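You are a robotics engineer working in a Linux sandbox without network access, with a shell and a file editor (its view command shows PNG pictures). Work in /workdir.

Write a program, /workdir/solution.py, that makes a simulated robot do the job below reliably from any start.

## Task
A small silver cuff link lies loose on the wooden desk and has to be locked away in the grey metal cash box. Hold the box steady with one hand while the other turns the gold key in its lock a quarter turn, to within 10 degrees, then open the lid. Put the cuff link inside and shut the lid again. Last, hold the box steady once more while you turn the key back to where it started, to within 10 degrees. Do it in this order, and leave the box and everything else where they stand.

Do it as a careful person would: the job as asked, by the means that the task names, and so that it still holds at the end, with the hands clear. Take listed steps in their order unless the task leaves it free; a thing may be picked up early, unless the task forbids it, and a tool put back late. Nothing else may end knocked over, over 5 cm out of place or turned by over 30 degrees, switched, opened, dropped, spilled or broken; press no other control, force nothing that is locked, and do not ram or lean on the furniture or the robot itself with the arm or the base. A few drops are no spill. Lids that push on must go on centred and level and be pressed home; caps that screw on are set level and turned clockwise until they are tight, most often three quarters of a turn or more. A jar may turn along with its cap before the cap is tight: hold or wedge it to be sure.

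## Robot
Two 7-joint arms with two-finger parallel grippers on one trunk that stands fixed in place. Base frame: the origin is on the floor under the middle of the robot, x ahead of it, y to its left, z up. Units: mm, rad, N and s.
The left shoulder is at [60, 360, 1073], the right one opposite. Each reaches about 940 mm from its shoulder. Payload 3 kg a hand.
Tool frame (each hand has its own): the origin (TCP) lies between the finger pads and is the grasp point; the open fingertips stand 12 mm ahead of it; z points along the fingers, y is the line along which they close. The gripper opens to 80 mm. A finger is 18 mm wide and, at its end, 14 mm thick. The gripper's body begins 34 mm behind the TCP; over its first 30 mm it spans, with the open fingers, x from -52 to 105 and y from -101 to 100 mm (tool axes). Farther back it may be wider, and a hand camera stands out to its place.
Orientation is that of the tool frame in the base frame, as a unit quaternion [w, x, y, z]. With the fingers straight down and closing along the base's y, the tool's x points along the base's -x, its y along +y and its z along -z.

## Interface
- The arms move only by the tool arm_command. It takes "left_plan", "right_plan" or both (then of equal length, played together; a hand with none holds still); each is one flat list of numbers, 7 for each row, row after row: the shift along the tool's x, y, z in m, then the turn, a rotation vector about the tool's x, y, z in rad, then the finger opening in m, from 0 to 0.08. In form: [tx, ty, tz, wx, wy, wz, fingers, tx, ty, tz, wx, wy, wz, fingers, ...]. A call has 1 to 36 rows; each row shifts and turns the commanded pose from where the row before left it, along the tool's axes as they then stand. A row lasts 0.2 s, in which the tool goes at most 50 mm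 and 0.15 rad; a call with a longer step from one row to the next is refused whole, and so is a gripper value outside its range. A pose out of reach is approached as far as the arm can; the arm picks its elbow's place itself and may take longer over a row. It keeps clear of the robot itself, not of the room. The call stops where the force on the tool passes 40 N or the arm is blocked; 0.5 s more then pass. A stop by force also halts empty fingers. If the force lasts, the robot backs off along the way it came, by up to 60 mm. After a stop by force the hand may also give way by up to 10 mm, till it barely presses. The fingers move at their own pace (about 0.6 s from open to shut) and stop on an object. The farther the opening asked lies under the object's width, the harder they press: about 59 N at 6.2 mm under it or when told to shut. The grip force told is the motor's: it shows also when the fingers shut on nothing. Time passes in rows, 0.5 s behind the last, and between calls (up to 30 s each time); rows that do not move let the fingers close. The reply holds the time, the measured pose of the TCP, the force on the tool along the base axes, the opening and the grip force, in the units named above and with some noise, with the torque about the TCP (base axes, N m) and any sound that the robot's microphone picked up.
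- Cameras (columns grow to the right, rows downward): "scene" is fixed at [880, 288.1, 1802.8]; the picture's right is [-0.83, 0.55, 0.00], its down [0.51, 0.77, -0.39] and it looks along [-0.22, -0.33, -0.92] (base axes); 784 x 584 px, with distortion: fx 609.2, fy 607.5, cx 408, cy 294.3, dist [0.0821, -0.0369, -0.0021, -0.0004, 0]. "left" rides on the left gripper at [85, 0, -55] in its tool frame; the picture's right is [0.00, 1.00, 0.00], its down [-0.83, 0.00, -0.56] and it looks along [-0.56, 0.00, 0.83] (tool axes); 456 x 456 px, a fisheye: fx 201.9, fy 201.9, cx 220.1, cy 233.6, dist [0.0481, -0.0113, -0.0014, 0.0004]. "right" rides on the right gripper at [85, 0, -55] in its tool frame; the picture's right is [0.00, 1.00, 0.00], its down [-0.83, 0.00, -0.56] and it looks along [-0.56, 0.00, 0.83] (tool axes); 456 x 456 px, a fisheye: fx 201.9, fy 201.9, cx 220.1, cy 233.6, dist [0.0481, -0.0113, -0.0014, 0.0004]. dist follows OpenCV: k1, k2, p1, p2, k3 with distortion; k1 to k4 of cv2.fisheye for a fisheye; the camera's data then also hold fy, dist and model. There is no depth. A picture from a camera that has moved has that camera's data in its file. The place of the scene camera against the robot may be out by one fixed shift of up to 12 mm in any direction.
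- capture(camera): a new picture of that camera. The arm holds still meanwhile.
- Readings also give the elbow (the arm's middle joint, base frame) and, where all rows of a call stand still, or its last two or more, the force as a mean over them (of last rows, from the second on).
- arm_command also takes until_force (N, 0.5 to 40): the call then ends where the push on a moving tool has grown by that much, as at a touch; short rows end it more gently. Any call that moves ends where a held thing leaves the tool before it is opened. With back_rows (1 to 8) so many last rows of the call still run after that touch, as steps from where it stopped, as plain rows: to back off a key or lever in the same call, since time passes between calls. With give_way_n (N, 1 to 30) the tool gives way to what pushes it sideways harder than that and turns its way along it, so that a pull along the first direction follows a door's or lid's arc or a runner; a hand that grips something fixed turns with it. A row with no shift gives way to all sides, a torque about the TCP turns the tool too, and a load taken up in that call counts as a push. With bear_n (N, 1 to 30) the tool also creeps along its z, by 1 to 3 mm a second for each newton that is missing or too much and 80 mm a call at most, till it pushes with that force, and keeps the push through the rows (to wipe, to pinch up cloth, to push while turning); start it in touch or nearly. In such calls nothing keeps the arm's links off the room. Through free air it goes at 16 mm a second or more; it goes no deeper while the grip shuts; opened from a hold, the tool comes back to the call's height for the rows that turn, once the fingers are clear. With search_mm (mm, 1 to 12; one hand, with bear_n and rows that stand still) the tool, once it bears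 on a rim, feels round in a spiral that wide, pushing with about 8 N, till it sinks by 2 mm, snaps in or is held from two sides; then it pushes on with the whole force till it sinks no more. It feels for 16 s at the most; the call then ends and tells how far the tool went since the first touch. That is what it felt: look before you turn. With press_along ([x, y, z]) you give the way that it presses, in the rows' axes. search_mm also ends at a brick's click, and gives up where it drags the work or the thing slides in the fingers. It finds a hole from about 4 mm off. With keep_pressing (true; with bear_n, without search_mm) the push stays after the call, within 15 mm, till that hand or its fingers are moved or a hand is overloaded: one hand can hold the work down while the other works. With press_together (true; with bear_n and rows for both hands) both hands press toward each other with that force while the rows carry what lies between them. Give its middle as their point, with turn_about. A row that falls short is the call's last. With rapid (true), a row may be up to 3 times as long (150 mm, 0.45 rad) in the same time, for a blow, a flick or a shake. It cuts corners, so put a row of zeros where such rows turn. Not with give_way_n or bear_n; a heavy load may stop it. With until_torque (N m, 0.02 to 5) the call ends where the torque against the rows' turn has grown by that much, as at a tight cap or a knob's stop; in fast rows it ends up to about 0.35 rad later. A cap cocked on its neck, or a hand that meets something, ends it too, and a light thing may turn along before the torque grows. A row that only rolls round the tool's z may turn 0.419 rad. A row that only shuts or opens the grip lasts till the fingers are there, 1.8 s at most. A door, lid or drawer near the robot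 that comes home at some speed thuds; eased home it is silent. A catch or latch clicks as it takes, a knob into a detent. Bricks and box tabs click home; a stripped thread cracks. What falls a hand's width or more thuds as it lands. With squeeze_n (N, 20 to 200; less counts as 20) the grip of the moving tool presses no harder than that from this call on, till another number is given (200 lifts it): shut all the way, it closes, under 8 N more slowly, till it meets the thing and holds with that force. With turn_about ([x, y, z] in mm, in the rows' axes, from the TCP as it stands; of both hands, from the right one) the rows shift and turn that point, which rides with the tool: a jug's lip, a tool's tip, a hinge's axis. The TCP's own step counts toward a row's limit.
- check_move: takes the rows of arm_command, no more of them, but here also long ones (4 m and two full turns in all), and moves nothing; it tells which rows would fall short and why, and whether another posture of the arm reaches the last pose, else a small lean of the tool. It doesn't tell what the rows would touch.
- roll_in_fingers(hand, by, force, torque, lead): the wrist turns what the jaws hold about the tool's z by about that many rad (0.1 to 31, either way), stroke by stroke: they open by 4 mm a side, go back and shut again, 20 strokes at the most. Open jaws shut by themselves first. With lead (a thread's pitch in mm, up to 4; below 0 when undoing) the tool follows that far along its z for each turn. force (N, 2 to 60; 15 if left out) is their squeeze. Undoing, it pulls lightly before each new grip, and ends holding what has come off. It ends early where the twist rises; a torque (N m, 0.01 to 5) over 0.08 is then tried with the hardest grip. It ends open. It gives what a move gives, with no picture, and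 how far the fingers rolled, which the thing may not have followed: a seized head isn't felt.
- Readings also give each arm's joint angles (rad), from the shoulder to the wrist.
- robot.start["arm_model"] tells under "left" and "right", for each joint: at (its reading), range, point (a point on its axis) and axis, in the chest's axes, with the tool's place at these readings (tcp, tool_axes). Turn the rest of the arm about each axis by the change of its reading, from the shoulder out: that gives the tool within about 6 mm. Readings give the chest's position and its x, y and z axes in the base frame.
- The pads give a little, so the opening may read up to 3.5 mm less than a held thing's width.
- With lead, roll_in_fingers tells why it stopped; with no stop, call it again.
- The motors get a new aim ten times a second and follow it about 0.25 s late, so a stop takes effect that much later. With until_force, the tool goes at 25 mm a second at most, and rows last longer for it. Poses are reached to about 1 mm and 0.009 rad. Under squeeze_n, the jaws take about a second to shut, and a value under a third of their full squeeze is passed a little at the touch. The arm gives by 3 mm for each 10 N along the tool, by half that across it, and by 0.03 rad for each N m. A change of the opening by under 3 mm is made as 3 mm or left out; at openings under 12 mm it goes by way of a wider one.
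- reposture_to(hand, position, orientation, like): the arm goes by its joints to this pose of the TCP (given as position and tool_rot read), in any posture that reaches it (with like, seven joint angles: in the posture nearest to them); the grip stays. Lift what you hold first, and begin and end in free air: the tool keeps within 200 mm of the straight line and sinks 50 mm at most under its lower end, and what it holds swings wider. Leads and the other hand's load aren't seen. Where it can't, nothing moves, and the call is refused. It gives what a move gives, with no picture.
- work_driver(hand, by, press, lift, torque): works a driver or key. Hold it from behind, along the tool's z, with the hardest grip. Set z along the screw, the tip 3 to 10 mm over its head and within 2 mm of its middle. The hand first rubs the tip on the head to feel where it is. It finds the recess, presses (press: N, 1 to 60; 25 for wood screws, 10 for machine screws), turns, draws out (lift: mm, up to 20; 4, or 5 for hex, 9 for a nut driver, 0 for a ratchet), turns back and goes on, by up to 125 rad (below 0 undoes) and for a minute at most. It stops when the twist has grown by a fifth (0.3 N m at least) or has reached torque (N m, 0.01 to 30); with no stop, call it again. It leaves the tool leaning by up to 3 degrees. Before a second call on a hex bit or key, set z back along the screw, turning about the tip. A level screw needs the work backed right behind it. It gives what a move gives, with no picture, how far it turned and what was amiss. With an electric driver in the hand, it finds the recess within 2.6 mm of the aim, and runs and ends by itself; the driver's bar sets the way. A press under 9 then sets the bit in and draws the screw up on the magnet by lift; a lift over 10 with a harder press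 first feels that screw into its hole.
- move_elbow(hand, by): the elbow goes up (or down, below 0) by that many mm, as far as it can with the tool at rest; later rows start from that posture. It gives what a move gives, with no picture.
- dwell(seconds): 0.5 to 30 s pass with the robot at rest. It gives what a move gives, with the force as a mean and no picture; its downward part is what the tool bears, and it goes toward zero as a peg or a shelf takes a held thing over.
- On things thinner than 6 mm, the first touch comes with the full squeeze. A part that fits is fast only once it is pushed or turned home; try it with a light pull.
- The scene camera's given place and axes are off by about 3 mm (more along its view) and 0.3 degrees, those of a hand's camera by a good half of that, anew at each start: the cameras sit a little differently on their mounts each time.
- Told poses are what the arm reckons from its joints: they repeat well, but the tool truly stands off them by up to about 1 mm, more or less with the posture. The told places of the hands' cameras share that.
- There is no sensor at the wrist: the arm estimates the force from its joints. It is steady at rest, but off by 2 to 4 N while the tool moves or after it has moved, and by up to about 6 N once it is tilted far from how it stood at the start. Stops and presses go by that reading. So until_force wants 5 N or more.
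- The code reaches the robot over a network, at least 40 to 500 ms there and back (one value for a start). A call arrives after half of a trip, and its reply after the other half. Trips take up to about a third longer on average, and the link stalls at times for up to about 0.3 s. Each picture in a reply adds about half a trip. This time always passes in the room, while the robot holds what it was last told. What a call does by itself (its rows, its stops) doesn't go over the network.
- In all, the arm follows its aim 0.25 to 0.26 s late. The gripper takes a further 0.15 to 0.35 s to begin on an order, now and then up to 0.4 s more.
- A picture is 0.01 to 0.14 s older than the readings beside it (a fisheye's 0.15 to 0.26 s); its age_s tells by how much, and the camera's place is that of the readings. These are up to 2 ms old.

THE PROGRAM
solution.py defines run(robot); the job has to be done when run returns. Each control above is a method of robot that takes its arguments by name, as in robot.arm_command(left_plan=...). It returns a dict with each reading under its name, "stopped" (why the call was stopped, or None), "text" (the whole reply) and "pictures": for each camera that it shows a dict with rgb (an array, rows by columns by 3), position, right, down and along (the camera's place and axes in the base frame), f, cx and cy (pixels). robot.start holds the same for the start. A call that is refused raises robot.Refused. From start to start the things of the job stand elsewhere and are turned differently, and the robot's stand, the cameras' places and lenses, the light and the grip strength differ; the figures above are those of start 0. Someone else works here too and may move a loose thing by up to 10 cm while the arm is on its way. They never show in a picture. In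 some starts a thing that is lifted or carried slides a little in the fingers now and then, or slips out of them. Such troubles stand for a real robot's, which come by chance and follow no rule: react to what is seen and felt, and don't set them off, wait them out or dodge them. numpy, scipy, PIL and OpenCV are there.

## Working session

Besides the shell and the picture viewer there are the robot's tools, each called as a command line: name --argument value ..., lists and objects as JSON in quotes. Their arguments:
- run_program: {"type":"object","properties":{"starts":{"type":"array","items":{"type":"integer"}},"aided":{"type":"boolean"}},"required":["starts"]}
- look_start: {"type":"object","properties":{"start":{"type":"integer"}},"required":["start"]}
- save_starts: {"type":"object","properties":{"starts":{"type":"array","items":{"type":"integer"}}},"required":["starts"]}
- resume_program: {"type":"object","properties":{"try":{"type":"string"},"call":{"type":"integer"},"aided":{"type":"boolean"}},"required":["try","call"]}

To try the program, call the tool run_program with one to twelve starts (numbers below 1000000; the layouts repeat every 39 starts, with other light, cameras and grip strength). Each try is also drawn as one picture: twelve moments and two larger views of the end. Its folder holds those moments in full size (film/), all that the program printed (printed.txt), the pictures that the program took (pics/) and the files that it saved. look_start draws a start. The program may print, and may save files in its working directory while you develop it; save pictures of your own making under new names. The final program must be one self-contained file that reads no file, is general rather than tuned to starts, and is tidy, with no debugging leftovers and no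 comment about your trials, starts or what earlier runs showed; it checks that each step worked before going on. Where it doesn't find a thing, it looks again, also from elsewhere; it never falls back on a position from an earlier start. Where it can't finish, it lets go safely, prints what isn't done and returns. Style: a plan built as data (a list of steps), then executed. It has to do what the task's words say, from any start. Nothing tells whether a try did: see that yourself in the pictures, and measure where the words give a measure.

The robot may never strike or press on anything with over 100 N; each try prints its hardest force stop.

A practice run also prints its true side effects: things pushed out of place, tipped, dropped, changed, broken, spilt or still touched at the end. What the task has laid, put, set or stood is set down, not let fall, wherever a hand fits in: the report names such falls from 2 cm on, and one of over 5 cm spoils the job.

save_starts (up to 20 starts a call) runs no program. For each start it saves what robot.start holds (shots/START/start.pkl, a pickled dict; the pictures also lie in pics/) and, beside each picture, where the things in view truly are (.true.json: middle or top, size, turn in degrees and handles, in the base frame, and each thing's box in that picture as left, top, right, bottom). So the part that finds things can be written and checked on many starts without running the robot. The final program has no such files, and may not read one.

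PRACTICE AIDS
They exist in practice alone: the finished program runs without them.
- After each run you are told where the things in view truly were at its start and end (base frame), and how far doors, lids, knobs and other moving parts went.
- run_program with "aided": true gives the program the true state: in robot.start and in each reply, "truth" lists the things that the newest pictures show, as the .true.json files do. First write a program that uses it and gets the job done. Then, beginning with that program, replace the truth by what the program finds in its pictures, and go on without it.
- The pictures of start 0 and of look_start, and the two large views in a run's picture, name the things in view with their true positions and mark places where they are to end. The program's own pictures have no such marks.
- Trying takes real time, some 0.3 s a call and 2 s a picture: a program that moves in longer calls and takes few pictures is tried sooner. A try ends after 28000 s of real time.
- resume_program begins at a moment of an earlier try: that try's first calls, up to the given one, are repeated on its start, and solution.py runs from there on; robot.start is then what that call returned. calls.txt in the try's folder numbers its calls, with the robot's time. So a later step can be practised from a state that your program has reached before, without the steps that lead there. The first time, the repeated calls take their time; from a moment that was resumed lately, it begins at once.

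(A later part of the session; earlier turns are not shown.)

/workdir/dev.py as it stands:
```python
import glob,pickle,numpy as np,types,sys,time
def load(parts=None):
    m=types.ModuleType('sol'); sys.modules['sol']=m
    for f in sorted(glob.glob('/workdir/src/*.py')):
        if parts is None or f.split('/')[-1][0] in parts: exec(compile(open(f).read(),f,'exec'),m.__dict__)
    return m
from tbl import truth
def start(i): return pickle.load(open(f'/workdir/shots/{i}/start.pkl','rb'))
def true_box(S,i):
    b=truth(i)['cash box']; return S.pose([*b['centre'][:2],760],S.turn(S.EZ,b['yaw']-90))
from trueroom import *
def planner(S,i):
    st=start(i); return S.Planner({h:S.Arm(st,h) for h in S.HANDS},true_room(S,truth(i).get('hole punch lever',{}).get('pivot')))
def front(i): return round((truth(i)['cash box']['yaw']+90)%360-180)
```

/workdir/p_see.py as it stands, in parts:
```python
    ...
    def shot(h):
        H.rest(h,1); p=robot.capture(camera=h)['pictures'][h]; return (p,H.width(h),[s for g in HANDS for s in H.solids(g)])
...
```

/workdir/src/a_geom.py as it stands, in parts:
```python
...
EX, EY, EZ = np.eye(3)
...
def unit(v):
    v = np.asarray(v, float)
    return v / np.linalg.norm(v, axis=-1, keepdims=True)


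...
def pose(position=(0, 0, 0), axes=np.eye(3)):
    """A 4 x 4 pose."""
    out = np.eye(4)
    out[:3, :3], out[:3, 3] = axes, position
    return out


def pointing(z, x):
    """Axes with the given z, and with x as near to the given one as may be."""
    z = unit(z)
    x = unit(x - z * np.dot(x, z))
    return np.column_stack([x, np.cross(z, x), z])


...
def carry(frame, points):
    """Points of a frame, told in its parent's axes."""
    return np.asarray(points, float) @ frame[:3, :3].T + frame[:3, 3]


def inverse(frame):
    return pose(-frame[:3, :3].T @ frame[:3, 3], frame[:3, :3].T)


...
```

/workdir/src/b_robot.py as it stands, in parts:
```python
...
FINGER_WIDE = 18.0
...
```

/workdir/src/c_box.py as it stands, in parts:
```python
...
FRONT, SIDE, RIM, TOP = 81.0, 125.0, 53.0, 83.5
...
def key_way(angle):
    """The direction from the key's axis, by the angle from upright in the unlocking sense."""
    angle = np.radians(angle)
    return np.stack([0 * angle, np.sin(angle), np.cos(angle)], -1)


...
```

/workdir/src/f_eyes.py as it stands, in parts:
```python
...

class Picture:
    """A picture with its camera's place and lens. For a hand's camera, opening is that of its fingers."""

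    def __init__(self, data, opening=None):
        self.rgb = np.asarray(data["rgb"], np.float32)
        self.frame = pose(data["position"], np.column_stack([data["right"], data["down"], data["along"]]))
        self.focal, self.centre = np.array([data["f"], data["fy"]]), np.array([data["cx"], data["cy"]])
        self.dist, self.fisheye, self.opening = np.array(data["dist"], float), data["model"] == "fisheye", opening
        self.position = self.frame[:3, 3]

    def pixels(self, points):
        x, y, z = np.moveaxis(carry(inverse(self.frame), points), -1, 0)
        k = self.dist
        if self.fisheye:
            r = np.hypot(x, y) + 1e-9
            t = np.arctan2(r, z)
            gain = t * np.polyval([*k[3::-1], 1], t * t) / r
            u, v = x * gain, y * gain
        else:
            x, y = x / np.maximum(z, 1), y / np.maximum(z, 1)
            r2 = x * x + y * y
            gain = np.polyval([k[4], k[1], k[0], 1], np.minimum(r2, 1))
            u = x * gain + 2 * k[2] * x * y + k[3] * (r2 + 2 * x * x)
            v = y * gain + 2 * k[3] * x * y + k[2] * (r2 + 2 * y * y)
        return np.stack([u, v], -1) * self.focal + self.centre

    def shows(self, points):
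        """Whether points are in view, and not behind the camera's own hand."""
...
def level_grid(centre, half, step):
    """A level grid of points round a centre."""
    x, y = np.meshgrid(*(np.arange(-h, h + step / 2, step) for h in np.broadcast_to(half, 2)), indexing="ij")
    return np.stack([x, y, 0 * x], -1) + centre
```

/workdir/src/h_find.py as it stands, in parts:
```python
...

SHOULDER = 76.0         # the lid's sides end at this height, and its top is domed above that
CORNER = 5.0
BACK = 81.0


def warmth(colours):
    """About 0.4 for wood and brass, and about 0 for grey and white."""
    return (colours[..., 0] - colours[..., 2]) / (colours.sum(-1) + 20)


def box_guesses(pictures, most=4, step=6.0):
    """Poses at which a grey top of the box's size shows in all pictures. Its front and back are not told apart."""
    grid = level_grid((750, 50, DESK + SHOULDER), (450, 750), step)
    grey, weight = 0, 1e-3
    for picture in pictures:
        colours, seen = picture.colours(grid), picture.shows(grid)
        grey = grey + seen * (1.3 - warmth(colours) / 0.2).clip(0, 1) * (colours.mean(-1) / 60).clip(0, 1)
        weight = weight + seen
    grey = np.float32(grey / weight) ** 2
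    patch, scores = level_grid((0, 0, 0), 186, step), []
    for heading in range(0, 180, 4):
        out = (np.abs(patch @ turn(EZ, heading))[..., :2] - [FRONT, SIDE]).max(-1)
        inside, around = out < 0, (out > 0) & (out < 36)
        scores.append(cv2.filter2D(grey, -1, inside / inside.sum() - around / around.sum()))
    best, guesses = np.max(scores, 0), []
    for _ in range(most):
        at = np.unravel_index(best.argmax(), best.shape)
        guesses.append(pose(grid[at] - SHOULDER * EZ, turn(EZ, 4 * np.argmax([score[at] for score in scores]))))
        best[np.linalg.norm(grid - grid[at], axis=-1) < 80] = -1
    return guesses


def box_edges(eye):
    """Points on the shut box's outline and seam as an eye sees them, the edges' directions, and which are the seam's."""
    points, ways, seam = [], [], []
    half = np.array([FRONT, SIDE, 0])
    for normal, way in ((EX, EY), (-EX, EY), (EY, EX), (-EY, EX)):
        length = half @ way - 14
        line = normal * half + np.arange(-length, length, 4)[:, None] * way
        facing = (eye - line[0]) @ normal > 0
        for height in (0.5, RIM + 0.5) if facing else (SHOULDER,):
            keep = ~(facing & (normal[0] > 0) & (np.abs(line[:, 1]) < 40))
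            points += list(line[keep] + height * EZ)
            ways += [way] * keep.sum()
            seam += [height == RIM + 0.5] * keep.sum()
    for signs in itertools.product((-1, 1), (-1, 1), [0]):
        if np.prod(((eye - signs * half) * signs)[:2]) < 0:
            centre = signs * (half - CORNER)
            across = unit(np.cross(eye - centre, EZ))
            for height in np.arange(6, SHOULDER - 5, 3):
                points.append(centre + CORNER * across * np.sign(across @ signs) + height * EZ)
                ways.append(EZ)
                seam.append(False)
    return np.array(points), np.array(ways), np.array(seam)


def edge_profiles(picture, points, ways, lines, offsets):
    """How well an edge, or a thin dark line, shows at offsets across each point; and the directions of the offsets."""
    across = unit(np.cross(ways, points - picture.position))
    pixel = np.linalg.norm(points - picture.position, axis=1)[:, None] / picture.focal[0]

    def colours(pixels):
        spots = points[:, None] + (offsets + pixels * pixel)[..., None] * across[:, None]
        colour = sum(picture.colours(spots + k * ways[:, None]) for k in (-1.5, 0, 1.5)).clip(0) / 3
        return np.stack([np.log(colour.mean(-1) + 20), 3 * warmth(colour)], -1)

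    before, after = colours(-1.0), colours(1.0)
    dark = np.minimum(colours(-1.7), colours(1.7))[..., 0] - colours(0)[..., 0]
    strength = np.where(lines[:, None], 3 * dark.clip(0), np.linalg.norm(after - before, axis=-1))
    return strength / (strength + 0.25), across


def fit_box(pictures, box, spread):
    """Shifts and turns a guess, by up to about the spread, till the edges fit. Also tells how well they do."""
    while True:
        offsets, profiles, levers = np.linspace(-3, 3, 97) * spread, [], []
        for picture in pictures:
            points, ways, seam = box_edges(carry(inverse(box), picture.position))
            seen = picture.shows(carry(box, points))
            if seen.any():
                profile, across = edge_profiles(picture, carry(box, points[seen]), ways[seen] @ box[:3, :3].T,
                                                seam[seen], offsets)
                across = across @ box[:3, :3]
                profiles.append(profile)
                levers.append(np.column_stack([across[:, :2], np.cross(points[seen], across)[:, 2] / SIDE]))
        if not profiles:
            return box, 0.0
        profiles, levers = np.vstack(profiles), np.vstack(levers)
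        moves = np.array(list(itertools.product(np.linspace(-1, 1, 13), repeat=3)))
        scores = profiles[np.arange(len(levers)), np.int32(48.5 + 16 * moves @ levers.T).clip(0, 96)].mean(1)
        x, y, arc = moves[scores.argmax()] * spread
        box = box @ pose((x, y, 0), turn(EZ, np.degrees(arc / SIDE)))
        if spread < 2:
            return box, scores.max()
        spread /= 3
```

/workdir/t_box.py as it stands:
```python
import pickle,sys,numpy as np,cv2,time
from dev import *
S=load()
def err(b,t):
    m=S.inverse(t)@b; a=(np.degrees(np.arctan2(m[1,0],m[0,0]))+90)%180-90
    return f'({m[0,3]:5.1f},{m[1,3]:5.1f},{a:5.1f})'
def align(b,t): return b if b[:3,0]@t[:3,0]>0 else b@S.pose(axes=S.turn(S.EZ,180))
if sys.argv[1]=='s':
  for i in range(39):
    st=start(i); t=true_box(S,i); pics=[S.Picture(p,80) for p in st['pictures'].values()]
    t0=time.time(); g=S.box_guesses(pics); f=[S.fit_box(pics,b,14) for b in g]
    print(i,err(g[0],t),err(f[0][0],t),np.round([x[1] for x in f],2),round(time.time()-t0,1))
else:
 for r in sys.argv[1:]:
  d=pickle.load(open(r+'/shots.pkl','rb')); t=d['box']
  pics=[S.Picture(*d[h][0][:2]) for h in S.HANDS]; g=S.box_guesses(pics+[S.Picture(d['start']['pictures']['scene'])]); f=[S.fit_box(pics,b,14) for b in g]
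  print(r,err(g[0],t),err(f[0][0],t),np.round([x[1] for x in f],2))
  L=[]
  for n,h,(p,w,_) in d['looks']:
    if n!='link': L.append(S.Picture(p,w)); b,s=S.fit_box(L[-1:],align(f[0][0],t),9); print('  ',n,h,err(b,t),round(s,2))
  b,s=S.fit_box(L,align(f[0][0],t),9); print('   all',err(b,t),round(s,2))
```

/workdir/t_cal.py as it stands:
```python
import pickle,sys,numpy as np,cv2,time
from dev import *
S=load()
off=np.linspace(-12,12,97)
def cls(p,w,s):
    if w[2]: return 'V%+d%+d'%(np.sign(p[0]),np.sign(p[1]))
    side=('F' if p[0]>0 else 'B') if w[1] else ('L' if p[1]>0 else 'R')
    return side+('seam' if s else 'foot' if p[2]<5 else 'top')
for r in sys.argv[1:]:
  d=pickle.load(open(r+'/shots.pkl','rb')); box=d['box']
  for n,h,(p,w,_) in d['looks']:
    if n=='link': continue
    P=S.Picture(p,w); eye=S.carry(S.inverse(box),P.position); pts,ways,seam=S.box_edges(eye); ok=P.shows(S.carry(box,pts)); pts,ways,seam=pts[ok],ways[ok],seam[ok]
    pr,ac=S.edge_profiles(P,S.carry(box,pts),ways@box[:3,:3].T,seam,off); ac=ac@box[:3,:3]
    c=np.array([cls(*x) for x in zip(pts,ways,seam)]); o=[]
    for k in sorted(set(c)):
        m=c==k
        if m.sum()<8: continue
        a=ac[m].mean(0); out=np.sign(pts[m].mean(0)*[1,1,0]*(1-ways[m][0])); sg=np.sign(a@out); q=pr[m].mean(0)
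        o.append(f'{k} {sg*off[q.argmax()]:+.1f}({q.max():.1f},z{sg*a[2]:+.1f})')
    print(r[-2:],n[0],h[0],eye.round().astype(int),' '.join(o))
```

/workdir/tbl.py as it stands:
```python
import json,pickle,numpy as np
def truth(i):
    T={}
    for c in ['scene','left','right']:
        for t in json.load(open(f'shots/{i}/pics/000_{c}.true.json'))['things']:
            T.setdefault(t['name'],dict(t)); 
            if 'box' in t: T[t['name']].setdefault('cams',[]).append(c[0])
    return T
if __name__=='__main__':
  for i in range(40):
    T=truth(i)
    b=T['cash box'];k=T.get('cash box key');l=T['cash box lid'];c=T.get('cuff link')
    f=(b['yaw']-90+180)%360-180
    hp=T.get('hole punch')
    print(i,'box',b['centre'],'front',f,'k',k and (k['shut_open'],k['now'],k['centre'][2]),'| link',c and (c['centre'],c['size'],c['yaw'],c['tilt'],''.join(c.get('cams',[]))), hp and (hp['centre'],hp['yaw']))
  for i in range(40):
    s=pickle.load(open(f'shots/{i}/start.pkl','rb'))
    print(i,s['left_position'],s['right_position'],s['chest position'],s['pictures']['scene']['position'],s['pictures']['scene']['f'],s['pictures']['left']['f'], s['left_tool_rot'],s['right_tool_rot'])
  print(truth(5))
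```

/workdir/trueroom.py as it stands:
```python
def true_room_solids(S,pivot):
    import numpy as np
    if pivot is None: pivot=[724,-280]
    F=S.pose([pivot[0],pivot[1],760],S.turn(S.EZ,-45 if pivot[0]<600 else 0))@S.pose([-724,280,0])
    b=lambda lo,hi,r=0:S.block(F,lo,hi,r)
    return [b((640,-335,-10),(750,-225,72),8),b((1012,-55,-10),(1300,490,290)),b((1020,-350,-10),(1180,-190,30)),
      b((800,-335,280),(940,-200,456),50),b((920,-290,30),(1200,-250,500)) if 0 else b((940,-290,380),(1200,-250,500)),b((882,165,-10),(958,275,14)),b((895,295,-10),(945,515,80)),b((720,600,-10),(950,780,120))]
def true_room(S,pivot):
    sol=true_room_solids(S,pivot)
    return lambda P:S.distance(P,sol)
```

View /workdir/v/a.png

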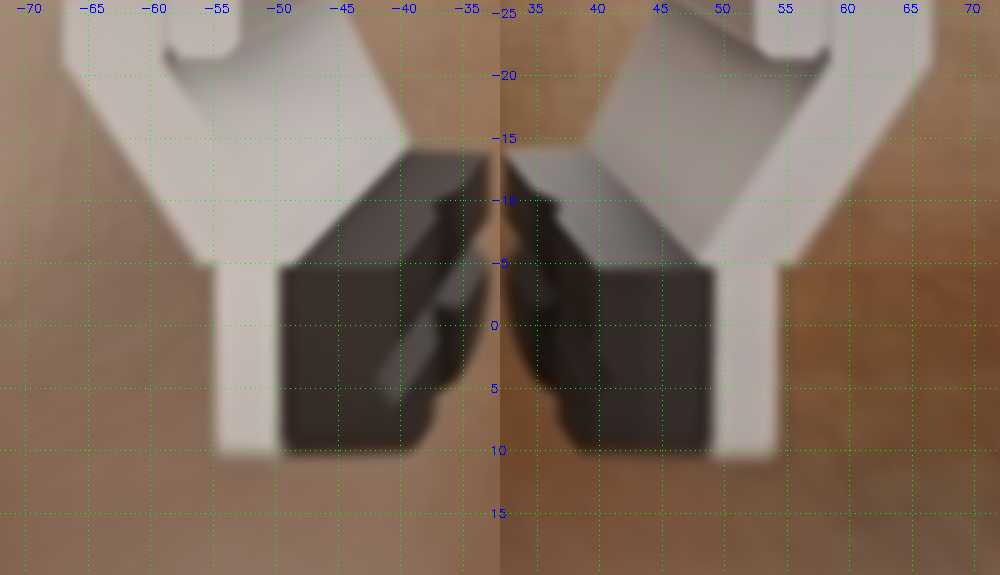

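```bash
cd /workdir; python3 - <<'E'
s=open('src/h_find.py').read()
a=s.index('def edge_profiles'); 
s=s[:a].rstrip()+'\n'
open('src/h_find.py','w').write(s+'''

def fit_box(pictures, box, spread):
    return fit_edges(pictures, box, box_edges, spread, np.array([(*EX, 0, 0, 0), (*EY, 0, 0, 0), (0, 0, 0, *EZ / SIDE)]))
''')
s=open('src/h_find.py').read()
w=s[s.index('def warmth'):s.index('def box_guesses')]
open('src/h_find.py','w').write(s.replace(w,''))
open('src/f_eyes.py','a').write('\n\n'+w+'''def edge_profiles(picture, points, ways, lines, offsets):
    """How well an edge, or a thin dark line, shows at offsets across each point; and the directions of the offsets."""
    across = unit(np.cross(ways, points - picture.position))
    pixel = np.linalg.norm(points - picture.position, axis=1)[:, None] / picture.focal[0]

    def colours(pixels):
        spots = points[:, None] + (offsets + pixels * pixel)[..., None] * across[:, None]
        colour = sum(picture.colours(spots + k * pixel[..., None] * ways[:, None]) for k in (-1, 0, 1)).clip(0) / 3
        return np.stack([np.log(colour.mean(-1) + 20), 3 * warmth(colour)], -1)

    dark = np.minimum(colours(-1.7), colours(1.7))[..., 0] - colours(0)[..., 0]
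    strength = np.where(lines[:, None], 3 * dark.clip(0), np.linalg.norm(colours(1) - colours(-1), axis=-1))
    return strength / (strength + 0.25), across


def fit_edges(pictures, frame, edges, spread, freedoms=np.eye(6)[:3]):
    """Moves a frame in three ways, by about the spread at most, till its edges fit the pictures; tells how well.

    For an eye, edges gives points, the edges' directions there, and which of them are thin dark lines.
    """
    moves = np.array(list(itertools.product(np.linspace(-1, 1, 13), repeat=3)))
    while True:
        offsets, profiles, levers = np.linspace(-3, 3, 97) * spread, [], []
        for picture in pictures:
            points, ways, lines = edges(carry(inverse(frame), picture.position))
            seen = picture.shows(carry(frame, points))
            if seen.any():
                profile, across = edge_profiles(picture, carry(frame, points[seen]), ways[seen] @ frame[:3, :3].T,
                                                lines[seen], offsets)
                across = across @ frame[:3, :3]
                profiles.append(profile)
                levers.append(np.hstack([across, np.cross(points[seen], across)]) @ freedoms.T)
        if not profiles:
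            return frame, 0.0
        profiles, levers = np.vstack(profiles), np.vstack(levers)
        scores = profiles[np.arange(len(levers)), np.int32(48.5 + 16 * moves @ levers.T).clip(0, 96)].mean(1)
        move = spread * moves[scores.argmax()] @ freedoms
        frame = frame @ pose(move[:3], Rotation.from_rotvec(move[3:]).as_matrix())
        if spread < 2:
            return frame, scores.max()
        spread /= 3


def finger_edges(_):
    """The outlines of the open fingers and their dark pads, as the hand's camera sees them."""
    ends = np.array([[(49.4, -4), (49.4, 9)], [(54.7, -4), (54.7, 9)], [(40, 10.4), (54, 10.4)],
                     [(56.3, -5.5), (66.5, -20.5)], [(47.5, -5.5), (39.8, -13.5)], [(33.5, -14), (38.5, -14)]])
    ends = np.insert(np.vstack([ends, ends * [-1, 1]]), 0, FINGER_WIDE / 2, axis=2)
    points = np.linspace(ends[:, 0], ends[:, 1], 8).reshape(-1, 3)
    return points, np.tile(unit(ends[:, 1] - ends[:, 0]), (8, 1)), np.zeros(len(points), bool)


def lens_error(shots):
    """How far a hand's camera is told to be from where it is, in the tool's axes, from its pictures of the fingers."""
    pictures = [Picture(data).seen_from(tool) for data, tool in shots]
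    return fit_edges(pictures, np.eye(4), finger_edges, 5.5)[0][:3, 3]
''')
s=open('src/f_eyes.py').read()
s=s.replace("        if self.fisheye:\n            x, y, z = np.moveaxis(carry(inverse(self.frame), points) @","        if self.opening is not None:\n            x, y, z = np.moveaxis(carry(inverse(self.frame), points) @")
s=s.replace('''    def pixels(self, points):''','''    def seen_from(self, frame):
        """Tells the camera's place in another frame."""
        self.frame = inverse(frame) @ self.frame
        self.position = self.frame[:3, 3]
        return self

    def pixels(self, points):''')
open('src/f_eyes.py','w').write(s)
E
cat >> dev.py <<'E'
def shot_tool(S,shot,h):
    c,A,half,r=shot[2][13+16*(h=='right')]; return S.pose(c+11*A[:,2],A)
def calibrated(S,d):
    err={h:S.lens_error([(s[0],shot_tool(S,s,h)) for s in d[h]]) for h in S.HANDS}
    def pic(shot,h): return S.Picture(shot[0],shot[1]).seen_from(S.pose(shot_tool(S,shot,h)[:3,:3]@err[h]))
    return pic,err
E
python3 - <<'E'
from dev import *
S=load()
for r in sorted(glob.glob('runs/023*')):
    d=pickle.load(open(r+'/shots.pkl','rb')); pic,err=calibrated(S,d)
    for h in S.HANDS:
        sh=d[h][:2]+[l[2] for l in d['looks'] if l[1]==h]
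        print(h,err[h].round(1),[S.lens_error([(s[0],shot_tool(S,s,h))]).round(1).tolist() for s in sh[:4]])
        print('   told',[(S.inverse(shot_tool(S,s,h))@S.Picture(s[0]).frame)[:3,3].round(1).tolist() for s in sh[:4]])
E
sed -i 's/P=S.Picture(p,w); eye/P=pic((p,w,_),h); eye/; s/box=d\[.box.\]/box=d["box"]; pic,_e=calibrated(S,d)/' t_cal.py; python3 t_cal.py runs/023_*
```

```text
left [-1.5 -1.2 -1.8] [[-1.5, -1.5, -1.8], [-1.2, -1.2, -1.8], [-0.3, -3.7, -1.2], [0.3, -1.2, -1.8]]
   told [[84.2, 0.9, -55.0], [84.6, 1.1, -54.8], [85.3, -1.2, -54.1], [86.0, 1.0, -54.9]]
right [0.  0.6 1.5] [[0.0, 0.9, 1.2], [0.0, 0.9, 1.5], [0.3, 0.3, 1.5]]
   told [[84.9, 0.2, -54.0], [85.0, 0.1, -54.0], [85.1, -0.4, -54.0]]
left [ 0.6 -0.3 -0.6] [[0.9, -0.6, -0.6], [0.9, -0.3, -0.9], [-0.3, -0.3, -0.6], [0.3, 0.9, -0.9]]
   told [[85.8, -0.5, -55.3], [85.8, -0.5, -55.5], [84.3, -0.4, -55.2], [85.0, 1.2, -55.5]]
right [ 2.8  0.  -2.8] [[2.8, 0.0, -2.4], [2.4, 0.0, -2.4], [1.5, -0.3, -3.4]]
   told [[85.9, -0.1, -54.4], [85.5, -0.1, -54.3], [84.5, -0.2, -55.1]]
left [-1.2 -2.4  0.9] [[-1.2, -2.4, 0.9], [-0.9, -2.4, 0.9], [-0.9, -2.4, 1.2], [-1.8, -0.9, 0.9]]
   told [[85.5, -0.8, -55.3], [85.9, -1.1, -55.2], [85.9, -0.9, -54.8], [84.6, 0.7, -55.6]]
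right [ 0.   1.5 -0.6] [[0.0, 1.5, -0.3], [0.0, 1.8, -0.9], [0.0, 1.2, -0.6]]
   told [[86.0, 0.1, -54.3], [85.6, 0.4, -54.8], [85.8, -0.3, -53.9]]
left [-2.4 -1.5  0.6] [[-2.8, -1.2, 0.6], [-2.8, -1.5, 0.6], [-3.4, -0.3, 0.9], [-1.5, 0.3, 0.3]]
   told [[84.9, -1.2, -55.3], [85.0, -1.2, -55.1], [84.0, 0.1, -55.2], [85.8, 0.6, -55.2]]
right [ 0.6  0.3 -0.6] [[0.6, 0.6, -0.6], [0.6, 0.3, -0.6], [0.0, 0.3, -0.6]]
   told [[85.6, -0.2, -54.3], [85.7, -0.4, -54.4], [84.7, -0.3, -54.3]]
t1 f l [204 -29 187] Btop +5.0(0.7,z+0.9) Ffoot -4.2(0.7,z-0.6) Fseam +0.8(0.7,z-0.7) Ltop +3.2(0.7,z+0.8) V+1+1 +2.0(0.4,z-0.0) V+1-1 -6.2(0.4,z+0.0)
t1 b l [-179   -1  248] Bfoot -0.8(0.6,z-0.4) Bseam -6.0(0.6,z-0.4) Ftop +0.2(0.7,z+0.8) Ltop -0.8(0.7,z+0.6) V-1+1 +1.8(0.6,z+0.0)
t1 f r [207   6 189] Btop +3.8(0.5,z+0.9) Ffoot -2.8(0.6,z-0.6) Fseam +2.2(0.6,z-0.7) Ltop -0.2(0.5,z+0.7) V+1+1 -0.8(0.5,z-0.0)
18 f l [205 -14 188] Btop +1.0(0.5,z+0.9) Ffoot -3.0(0.7,z-0.6) Fseam +1.8(0.8,z-0.7) Rtop -2.0(0.7,z+0.7) V+1-1 -1.0(0.5,z+0.0)
18 b l [-75  76 249] Btop +2.2(0.7,z+0.0) Ftop +0.8(0.8,z+0.7) Rtop -0.8(0.8,z+0.8)
18 f r [202  24 185] Btop +1.5(0.4,z+0.9) Ffoot -2.5(0.7,z-0.6) Fseam +2.0(0.8,z-0.7) Rtop -0.5(0.8,z+0.8) V+1+1 -3.5(0.5,z-0.0) V+1-1 +0.2(0.6,z+0.0)
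25 f l [208 -19 189] Btop +2.0(0.8,z+0.9) Ffoot -2.8(0.6,z-0.6) Fseam +2.0(0.7,z-0.7) Ltop +0.2(0.7,z+0.8) V+1+1 +0.2(0.4,z-0.0)
25 b l [-115   -7  264] Bfoot -2.0(0.7,z-0.1) Bseam +4.0(0.3,z-0.2) V-1+1 +1.2(0.6,z+0.0) V-1-1 +0.2(0.4,z-0.0)
25 f r [206 -15 188] Btop +2.5(0.8,z+0.9) Ffoot -3.5(0.6,z-0.6) Fseam +1.2(0.7,z-0.7) Ltop +0.2(0.8,z+0.8) V+1+1 -0.2(0.5,z-0.0)
t7 f l [208   4 189] Btop +1.5(0.7,z+0.9) Ffoot -3.0(0.6,z-0.6) Fseam +1.8(0.6,z-0.7) Ltop -2.0(0.6,z+0.7) V+1+1 -3.5(0.4,z-0.0) V+1-1 -3.8(0.4,z+0.0)
t7 b l [-181   -5  250] Bfoot -1.5(0.6,z-0.4) Bseam -6.2(0.4,z-0.5) Ftop +0.2(0.7,z+0.8) Ltop -2.0(0.5,z+0.6) Rtop -1.8(0.6,z+0.6) V-1+1 +0.2(0.4,z+0.0) V-1-1 +0.8(0.5,z-0.0)
t7 f r [198  43 187] Btop +1.2(0.7,z+0.9) Ffoot -2.8(0.7,z-0.5) Fseam +1.8(0.6,z-0.7) Rtop -0.8(0.7,z+0.8) V+1-1 -1.0(0.5,z+0.0)
```

```bash
cd /workdir; python3 - <<'E'
s=open('src/f_eyes.py').read()
a=s.index('class Picture'); b=s.index('    def pixels')
s=s[:a]+'''def told_frame(data):
    return pose(data["position"], np.column_stack([data["right"], data["down"], data["along"]]))


class Picture:
    """A picture with its camera's pose and lens. For a hand's camera, opening is that of its fingers."""

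    def __init__(self, data, frame, opening=None):
        self.rgb = np.asarray(data["rgb"], np.float32)
        self.frame, self.position, self.opening = frame, frame[:3, 3], opening
        self.focal, self.centre = np.array([data["f"], data["fy"]]), np.array([data["cx"], data["cy"]])
        self.dist, self.fisheye = np.array(data["dist"], float), data["model"] == "fisheye"

'''+s[b:]
a=s.index('def lens_error')
s=s[:a]+'''def camera_mount(shots, tool):
    """The pose of a hand's camera in the tool's frame, corrected by where its pictures show the open fingers."""
    told = inverse(tool) @ told_frame(shots[-1])
    return inverse(fit_edges([Picture(data, told) for data in shots], np.eye(4), finger_edges, 5.5)[0]) @ told
'''
open('src/f_eyes.py','w').write(s)
s=open('src/h_find.py').read()
s=s.replace('''SHOULDER = 76.0         # the lid's sides end at this height, and its top is domed above that
CORNER = 5.0
BACK = 81.0
''','''FOOT, SEAM, SHOULDER = 7.0, 52.0, 75.5      # heights of the edges that show; the lid is domed above the last
SKIN, CORNER = np.array([82.8, 124.5, 0.0]), 5.0
''')
a=s.index('def box_edges'); b=s.index('def fit_box')
s=s[:a]+'''def box_edges(eye):
    """The shut box's outline and seam as an eye sees them."""
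    edges = []
    for normal, way in ((EX, EY), (-EX, EY), (EY, EX), (-EY, EX)):
        line = normal * SKIN + np.arange(14 - SKIN @ way, SKIN @ way - 14, 4)[:, None] * way
        before = (eye - line[0]) @ normal
        if before < 0:
            dome = 5.5 * EZ - 10 * normal if eye[2] - SHOULDER < -0.55 * before else 0
            edges += [(point + SHOULDER * EZ + dome, way, False) for point in line]
        else:
            edges += [(point + FOOT * EZ, way, False) for point in line if abs(point[1]) > 20]
            edges += [(point + SEAM * EZ, way, True) for point in line if abs(point[1]) > 40 and normal[0] >= 0]
    for signs in itertools.product((-1, 1), (-1, 1), [0]):
        if np.prod(((eye - signs * SKIN) * signs)[:2]) < 0:
            centre = signs * (SKIN - CORNER)
            across = unit(np.cross(eye - centre, EZ))
            corner = centre + CORNER * across * np.sign(across @ signs)
            edges += [(corner + height * EZ, EZ, False) for height in np.arange(FOOT + 3, SHOULDER - 3, 3)]
    points, ways, lines = map(np.array, zip(*edges))
    return points - 0.8 * EX, ways, lines


'''+s[b:]
open('src/h_find.py','w').write(s)
s=open('dev.py').read()
s=s[:s.index('def calibrated')]+'''def calibrated(S,d):
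    m={h:S.camera_mount([s[0] for s in d[h]],shot_tool(S,d[h][-1],h)) for h in S.HANDS}
    return (lambda shot,h:S.Picture(shot[0],shot_tool(S,shot,h)@m[h],shot[1])),m
def told(S,p,w=None): return S.Picture(p,S.told_frame(p),w if p['model']=='fisheye' else None)
'''
open('dev.py','w').write(s)
s=open('t_box.py').read()
s=s.replace("S.Picture(p,80)","told(S,p,80)").replace("t=d['box']","t=d['box']; pic,_m=calibrated(S,d)").replace("S.Picture(*d[h][0][:2])","pic(d[h][0],h)").replace("S.Picture(d['start']['pictures']['scene'])","told(S,d['start']['pictures']['scene'])").replace("S.Picture(p,w)","pic((p,w,_),h)")
open('t_box.py','w').write(s)
E
python3 t_box.py runs/023_*;
```

```text
runs/023_start1 (  2.1, -7.3, -1.0) (  0.7,  1.7,  1.0) [0.48 0.36 0.27 0.28]
   front left ( -0.1,  2.4,  0.5) 0.63
   back left (  2.3, -0.7,  0.6) 0.62
   front right (  0.6,  0.4,  0.3) 0.53
   all (  0.6, -0.1,  0.3) 0.55
runs/023_start18 (  0.3,  7.3, -0.0) (  0.3, -1.0, -0.6) [0.56 0.3  0.   0.32]
   front left (  0.8,  0.3, -0.1) 0.66
   back left (  0.8, -1.8,  0.1) 0.72
   front right (  0.6, -1.9, -0.2) 0.64
   all (  0.8, -1.0, -0.1) 0.65
runs/023_start25 (  3.1,  0.7, -1.0) ( -1.0,  6.2,  0.1) [0.44 0.36 0.25 0.23]
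   front left ( -0.6,  2.0, -0.0) 0.64
   back left (  2.5, -1.8,  0.8) 0.57
   front right ( -0.8,  1.4, -0.0) 0.63
   all ( -0.3,  1.2,  0.2) 0.58
runs/023_start7 (  0.1,  4.1, -1.0) ( -0.6, -3.4,  1.1) [0.52 0.26 0.3  0.29]
   front left (  0.2, -0.2,  0.2) 0.59
   back left (  3.2, -0.5, -0.0) 0.57
   front right ( -0.1, -1.4,  0.3) 0.64
   all (  0.1, -0.2,  0.2) 0.54
```

```bash
cd /workdir
cat > v_key.py <<'E'
import pickle,sys,numpy as np,cv2
from dev import *
S=load()
def crop(P,box,ang=None,f=6):
    c=S.carry(box,S.KEY-[5,0,0]); A=S.pointing(c-P.position,box[:3,1]); dist=np.linalg.norm(c-P.position)
    u,v=np.meshgrid(np.arange(-150,150.),np.arange(-150,150.))
    im=P.colours(c+np.stack([u/f,v/f,0*u],-1)@A.T).clip(0,255); im=np.uint8(255*(im/np.percentile(im,99.5)).clip(0,1)**.8).copy()
    def mark(pts,col):
        q=(S.carry(box,pts)-P.position)@A; q=q[:,:2]/q[:,2:]*f*dist+150
        for a in q: cv2.circle(im,(int(round(a[0])),int(round(a[1]))),0,col,-1)
    t=np.linspace(0,6.28,40)[:,None]
    if ang is not None:
        mark(S.KEY+11*(np.cos(t)*S.EX+np.sin(t)*S.key_way(ang)),(0,255,0)); mark([85,0,33]+10*(np.cos(t)*S.EY+np.sin(t)*S.EZ),(0,255,255))
    return im
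if __name__=='__main__':
  ims=[]
  for r in sorted(glob.glob('runs/023*')):
    d=pickle.load(open(r+'/shots.pkl','rb')); pic,_=calibrated(S,d)
    for n,h,sh in d['looks']:
        if n=='front': P=pic(sh,h); ims.append(crop(P,S.fit_box([P],d['box'],5)[0],0))
  d=pickle.load(open('runs/022_start11/shots.pkl','rb')); print(type(d)); box,pics=d if not isinstance(d,dict) else (d['box'],d['pics'])
  for p in pics[:4]:
    p=p if isinstance(p,dict) and 'rgb' in p else [x for x in (p.values() if isinstance(p,dict) else p) if isinstance(x,dict)][0]
    ims.append(crop(told(S,p),box,58))
  while len(ims)<12: ims.append(0*ims[0])
  cv2.imwrite('v/a.png',np.vstack([np.hstack(ims[k:k+6]) for k in (0,6)])[...,::-1])
E
python3 v_key.py
```

```text
<class 'tuple'>
```

View /workdir/v/a.png

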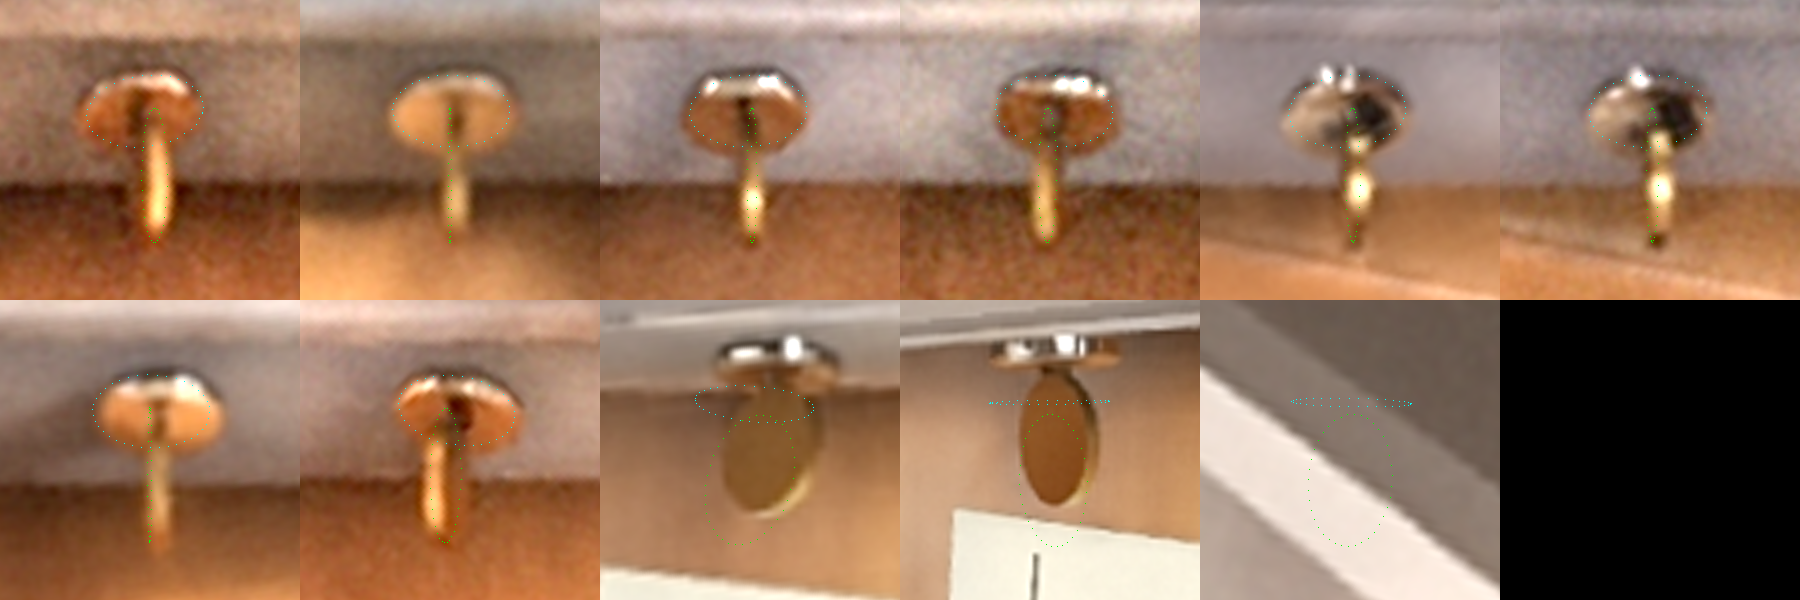

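```bash
cd /workdir; cat > v_link.py <<'E'
import pickle,sys,numpy as np,cv2
from dev import *
S=load()
rows=[]
for r in sorted(glob.glob('runs/023*')):
    d=pickle.load(open(r+'/shots.pkl','rb')); pic,_=calibrated(S,d); c=np.array(d['truth']['cuff link']['centre'],float); c[2]=764; row=[]
    for P,half in [(pic(sh,h),30) for n,h,sh in d['looks'] if n=='link']+[(pic(d[h][0],h),60) for h in S.HANDS]+[(told(S,d['start']['pictures']['scene']),60)]:
        row.append(np.uint8(P.colours(S.level_grid(c,half,half/100)).clip(0,255))[:200,:200])
    rows.append(np.hstack(row))
sc=[]
for i in range(0,39,2):
    c=np.array(truth(i)['cuff link']['centre'],float); c[2]=764
    sc.append(np.uint8(told(S,start(i)['pictures']['scene']).colours(S.level_grid(c,60,.6)).clip(0,255))[:200,:200])
cv2.imwrite('v/a.png',np.hstack([np.vstack(rows),np.vstack([np.hstack(sc[k:k+5]) for k in range(0,20,5)])])[...,::-1])
E
python3 v_link.py
```

```text
(no output)
```

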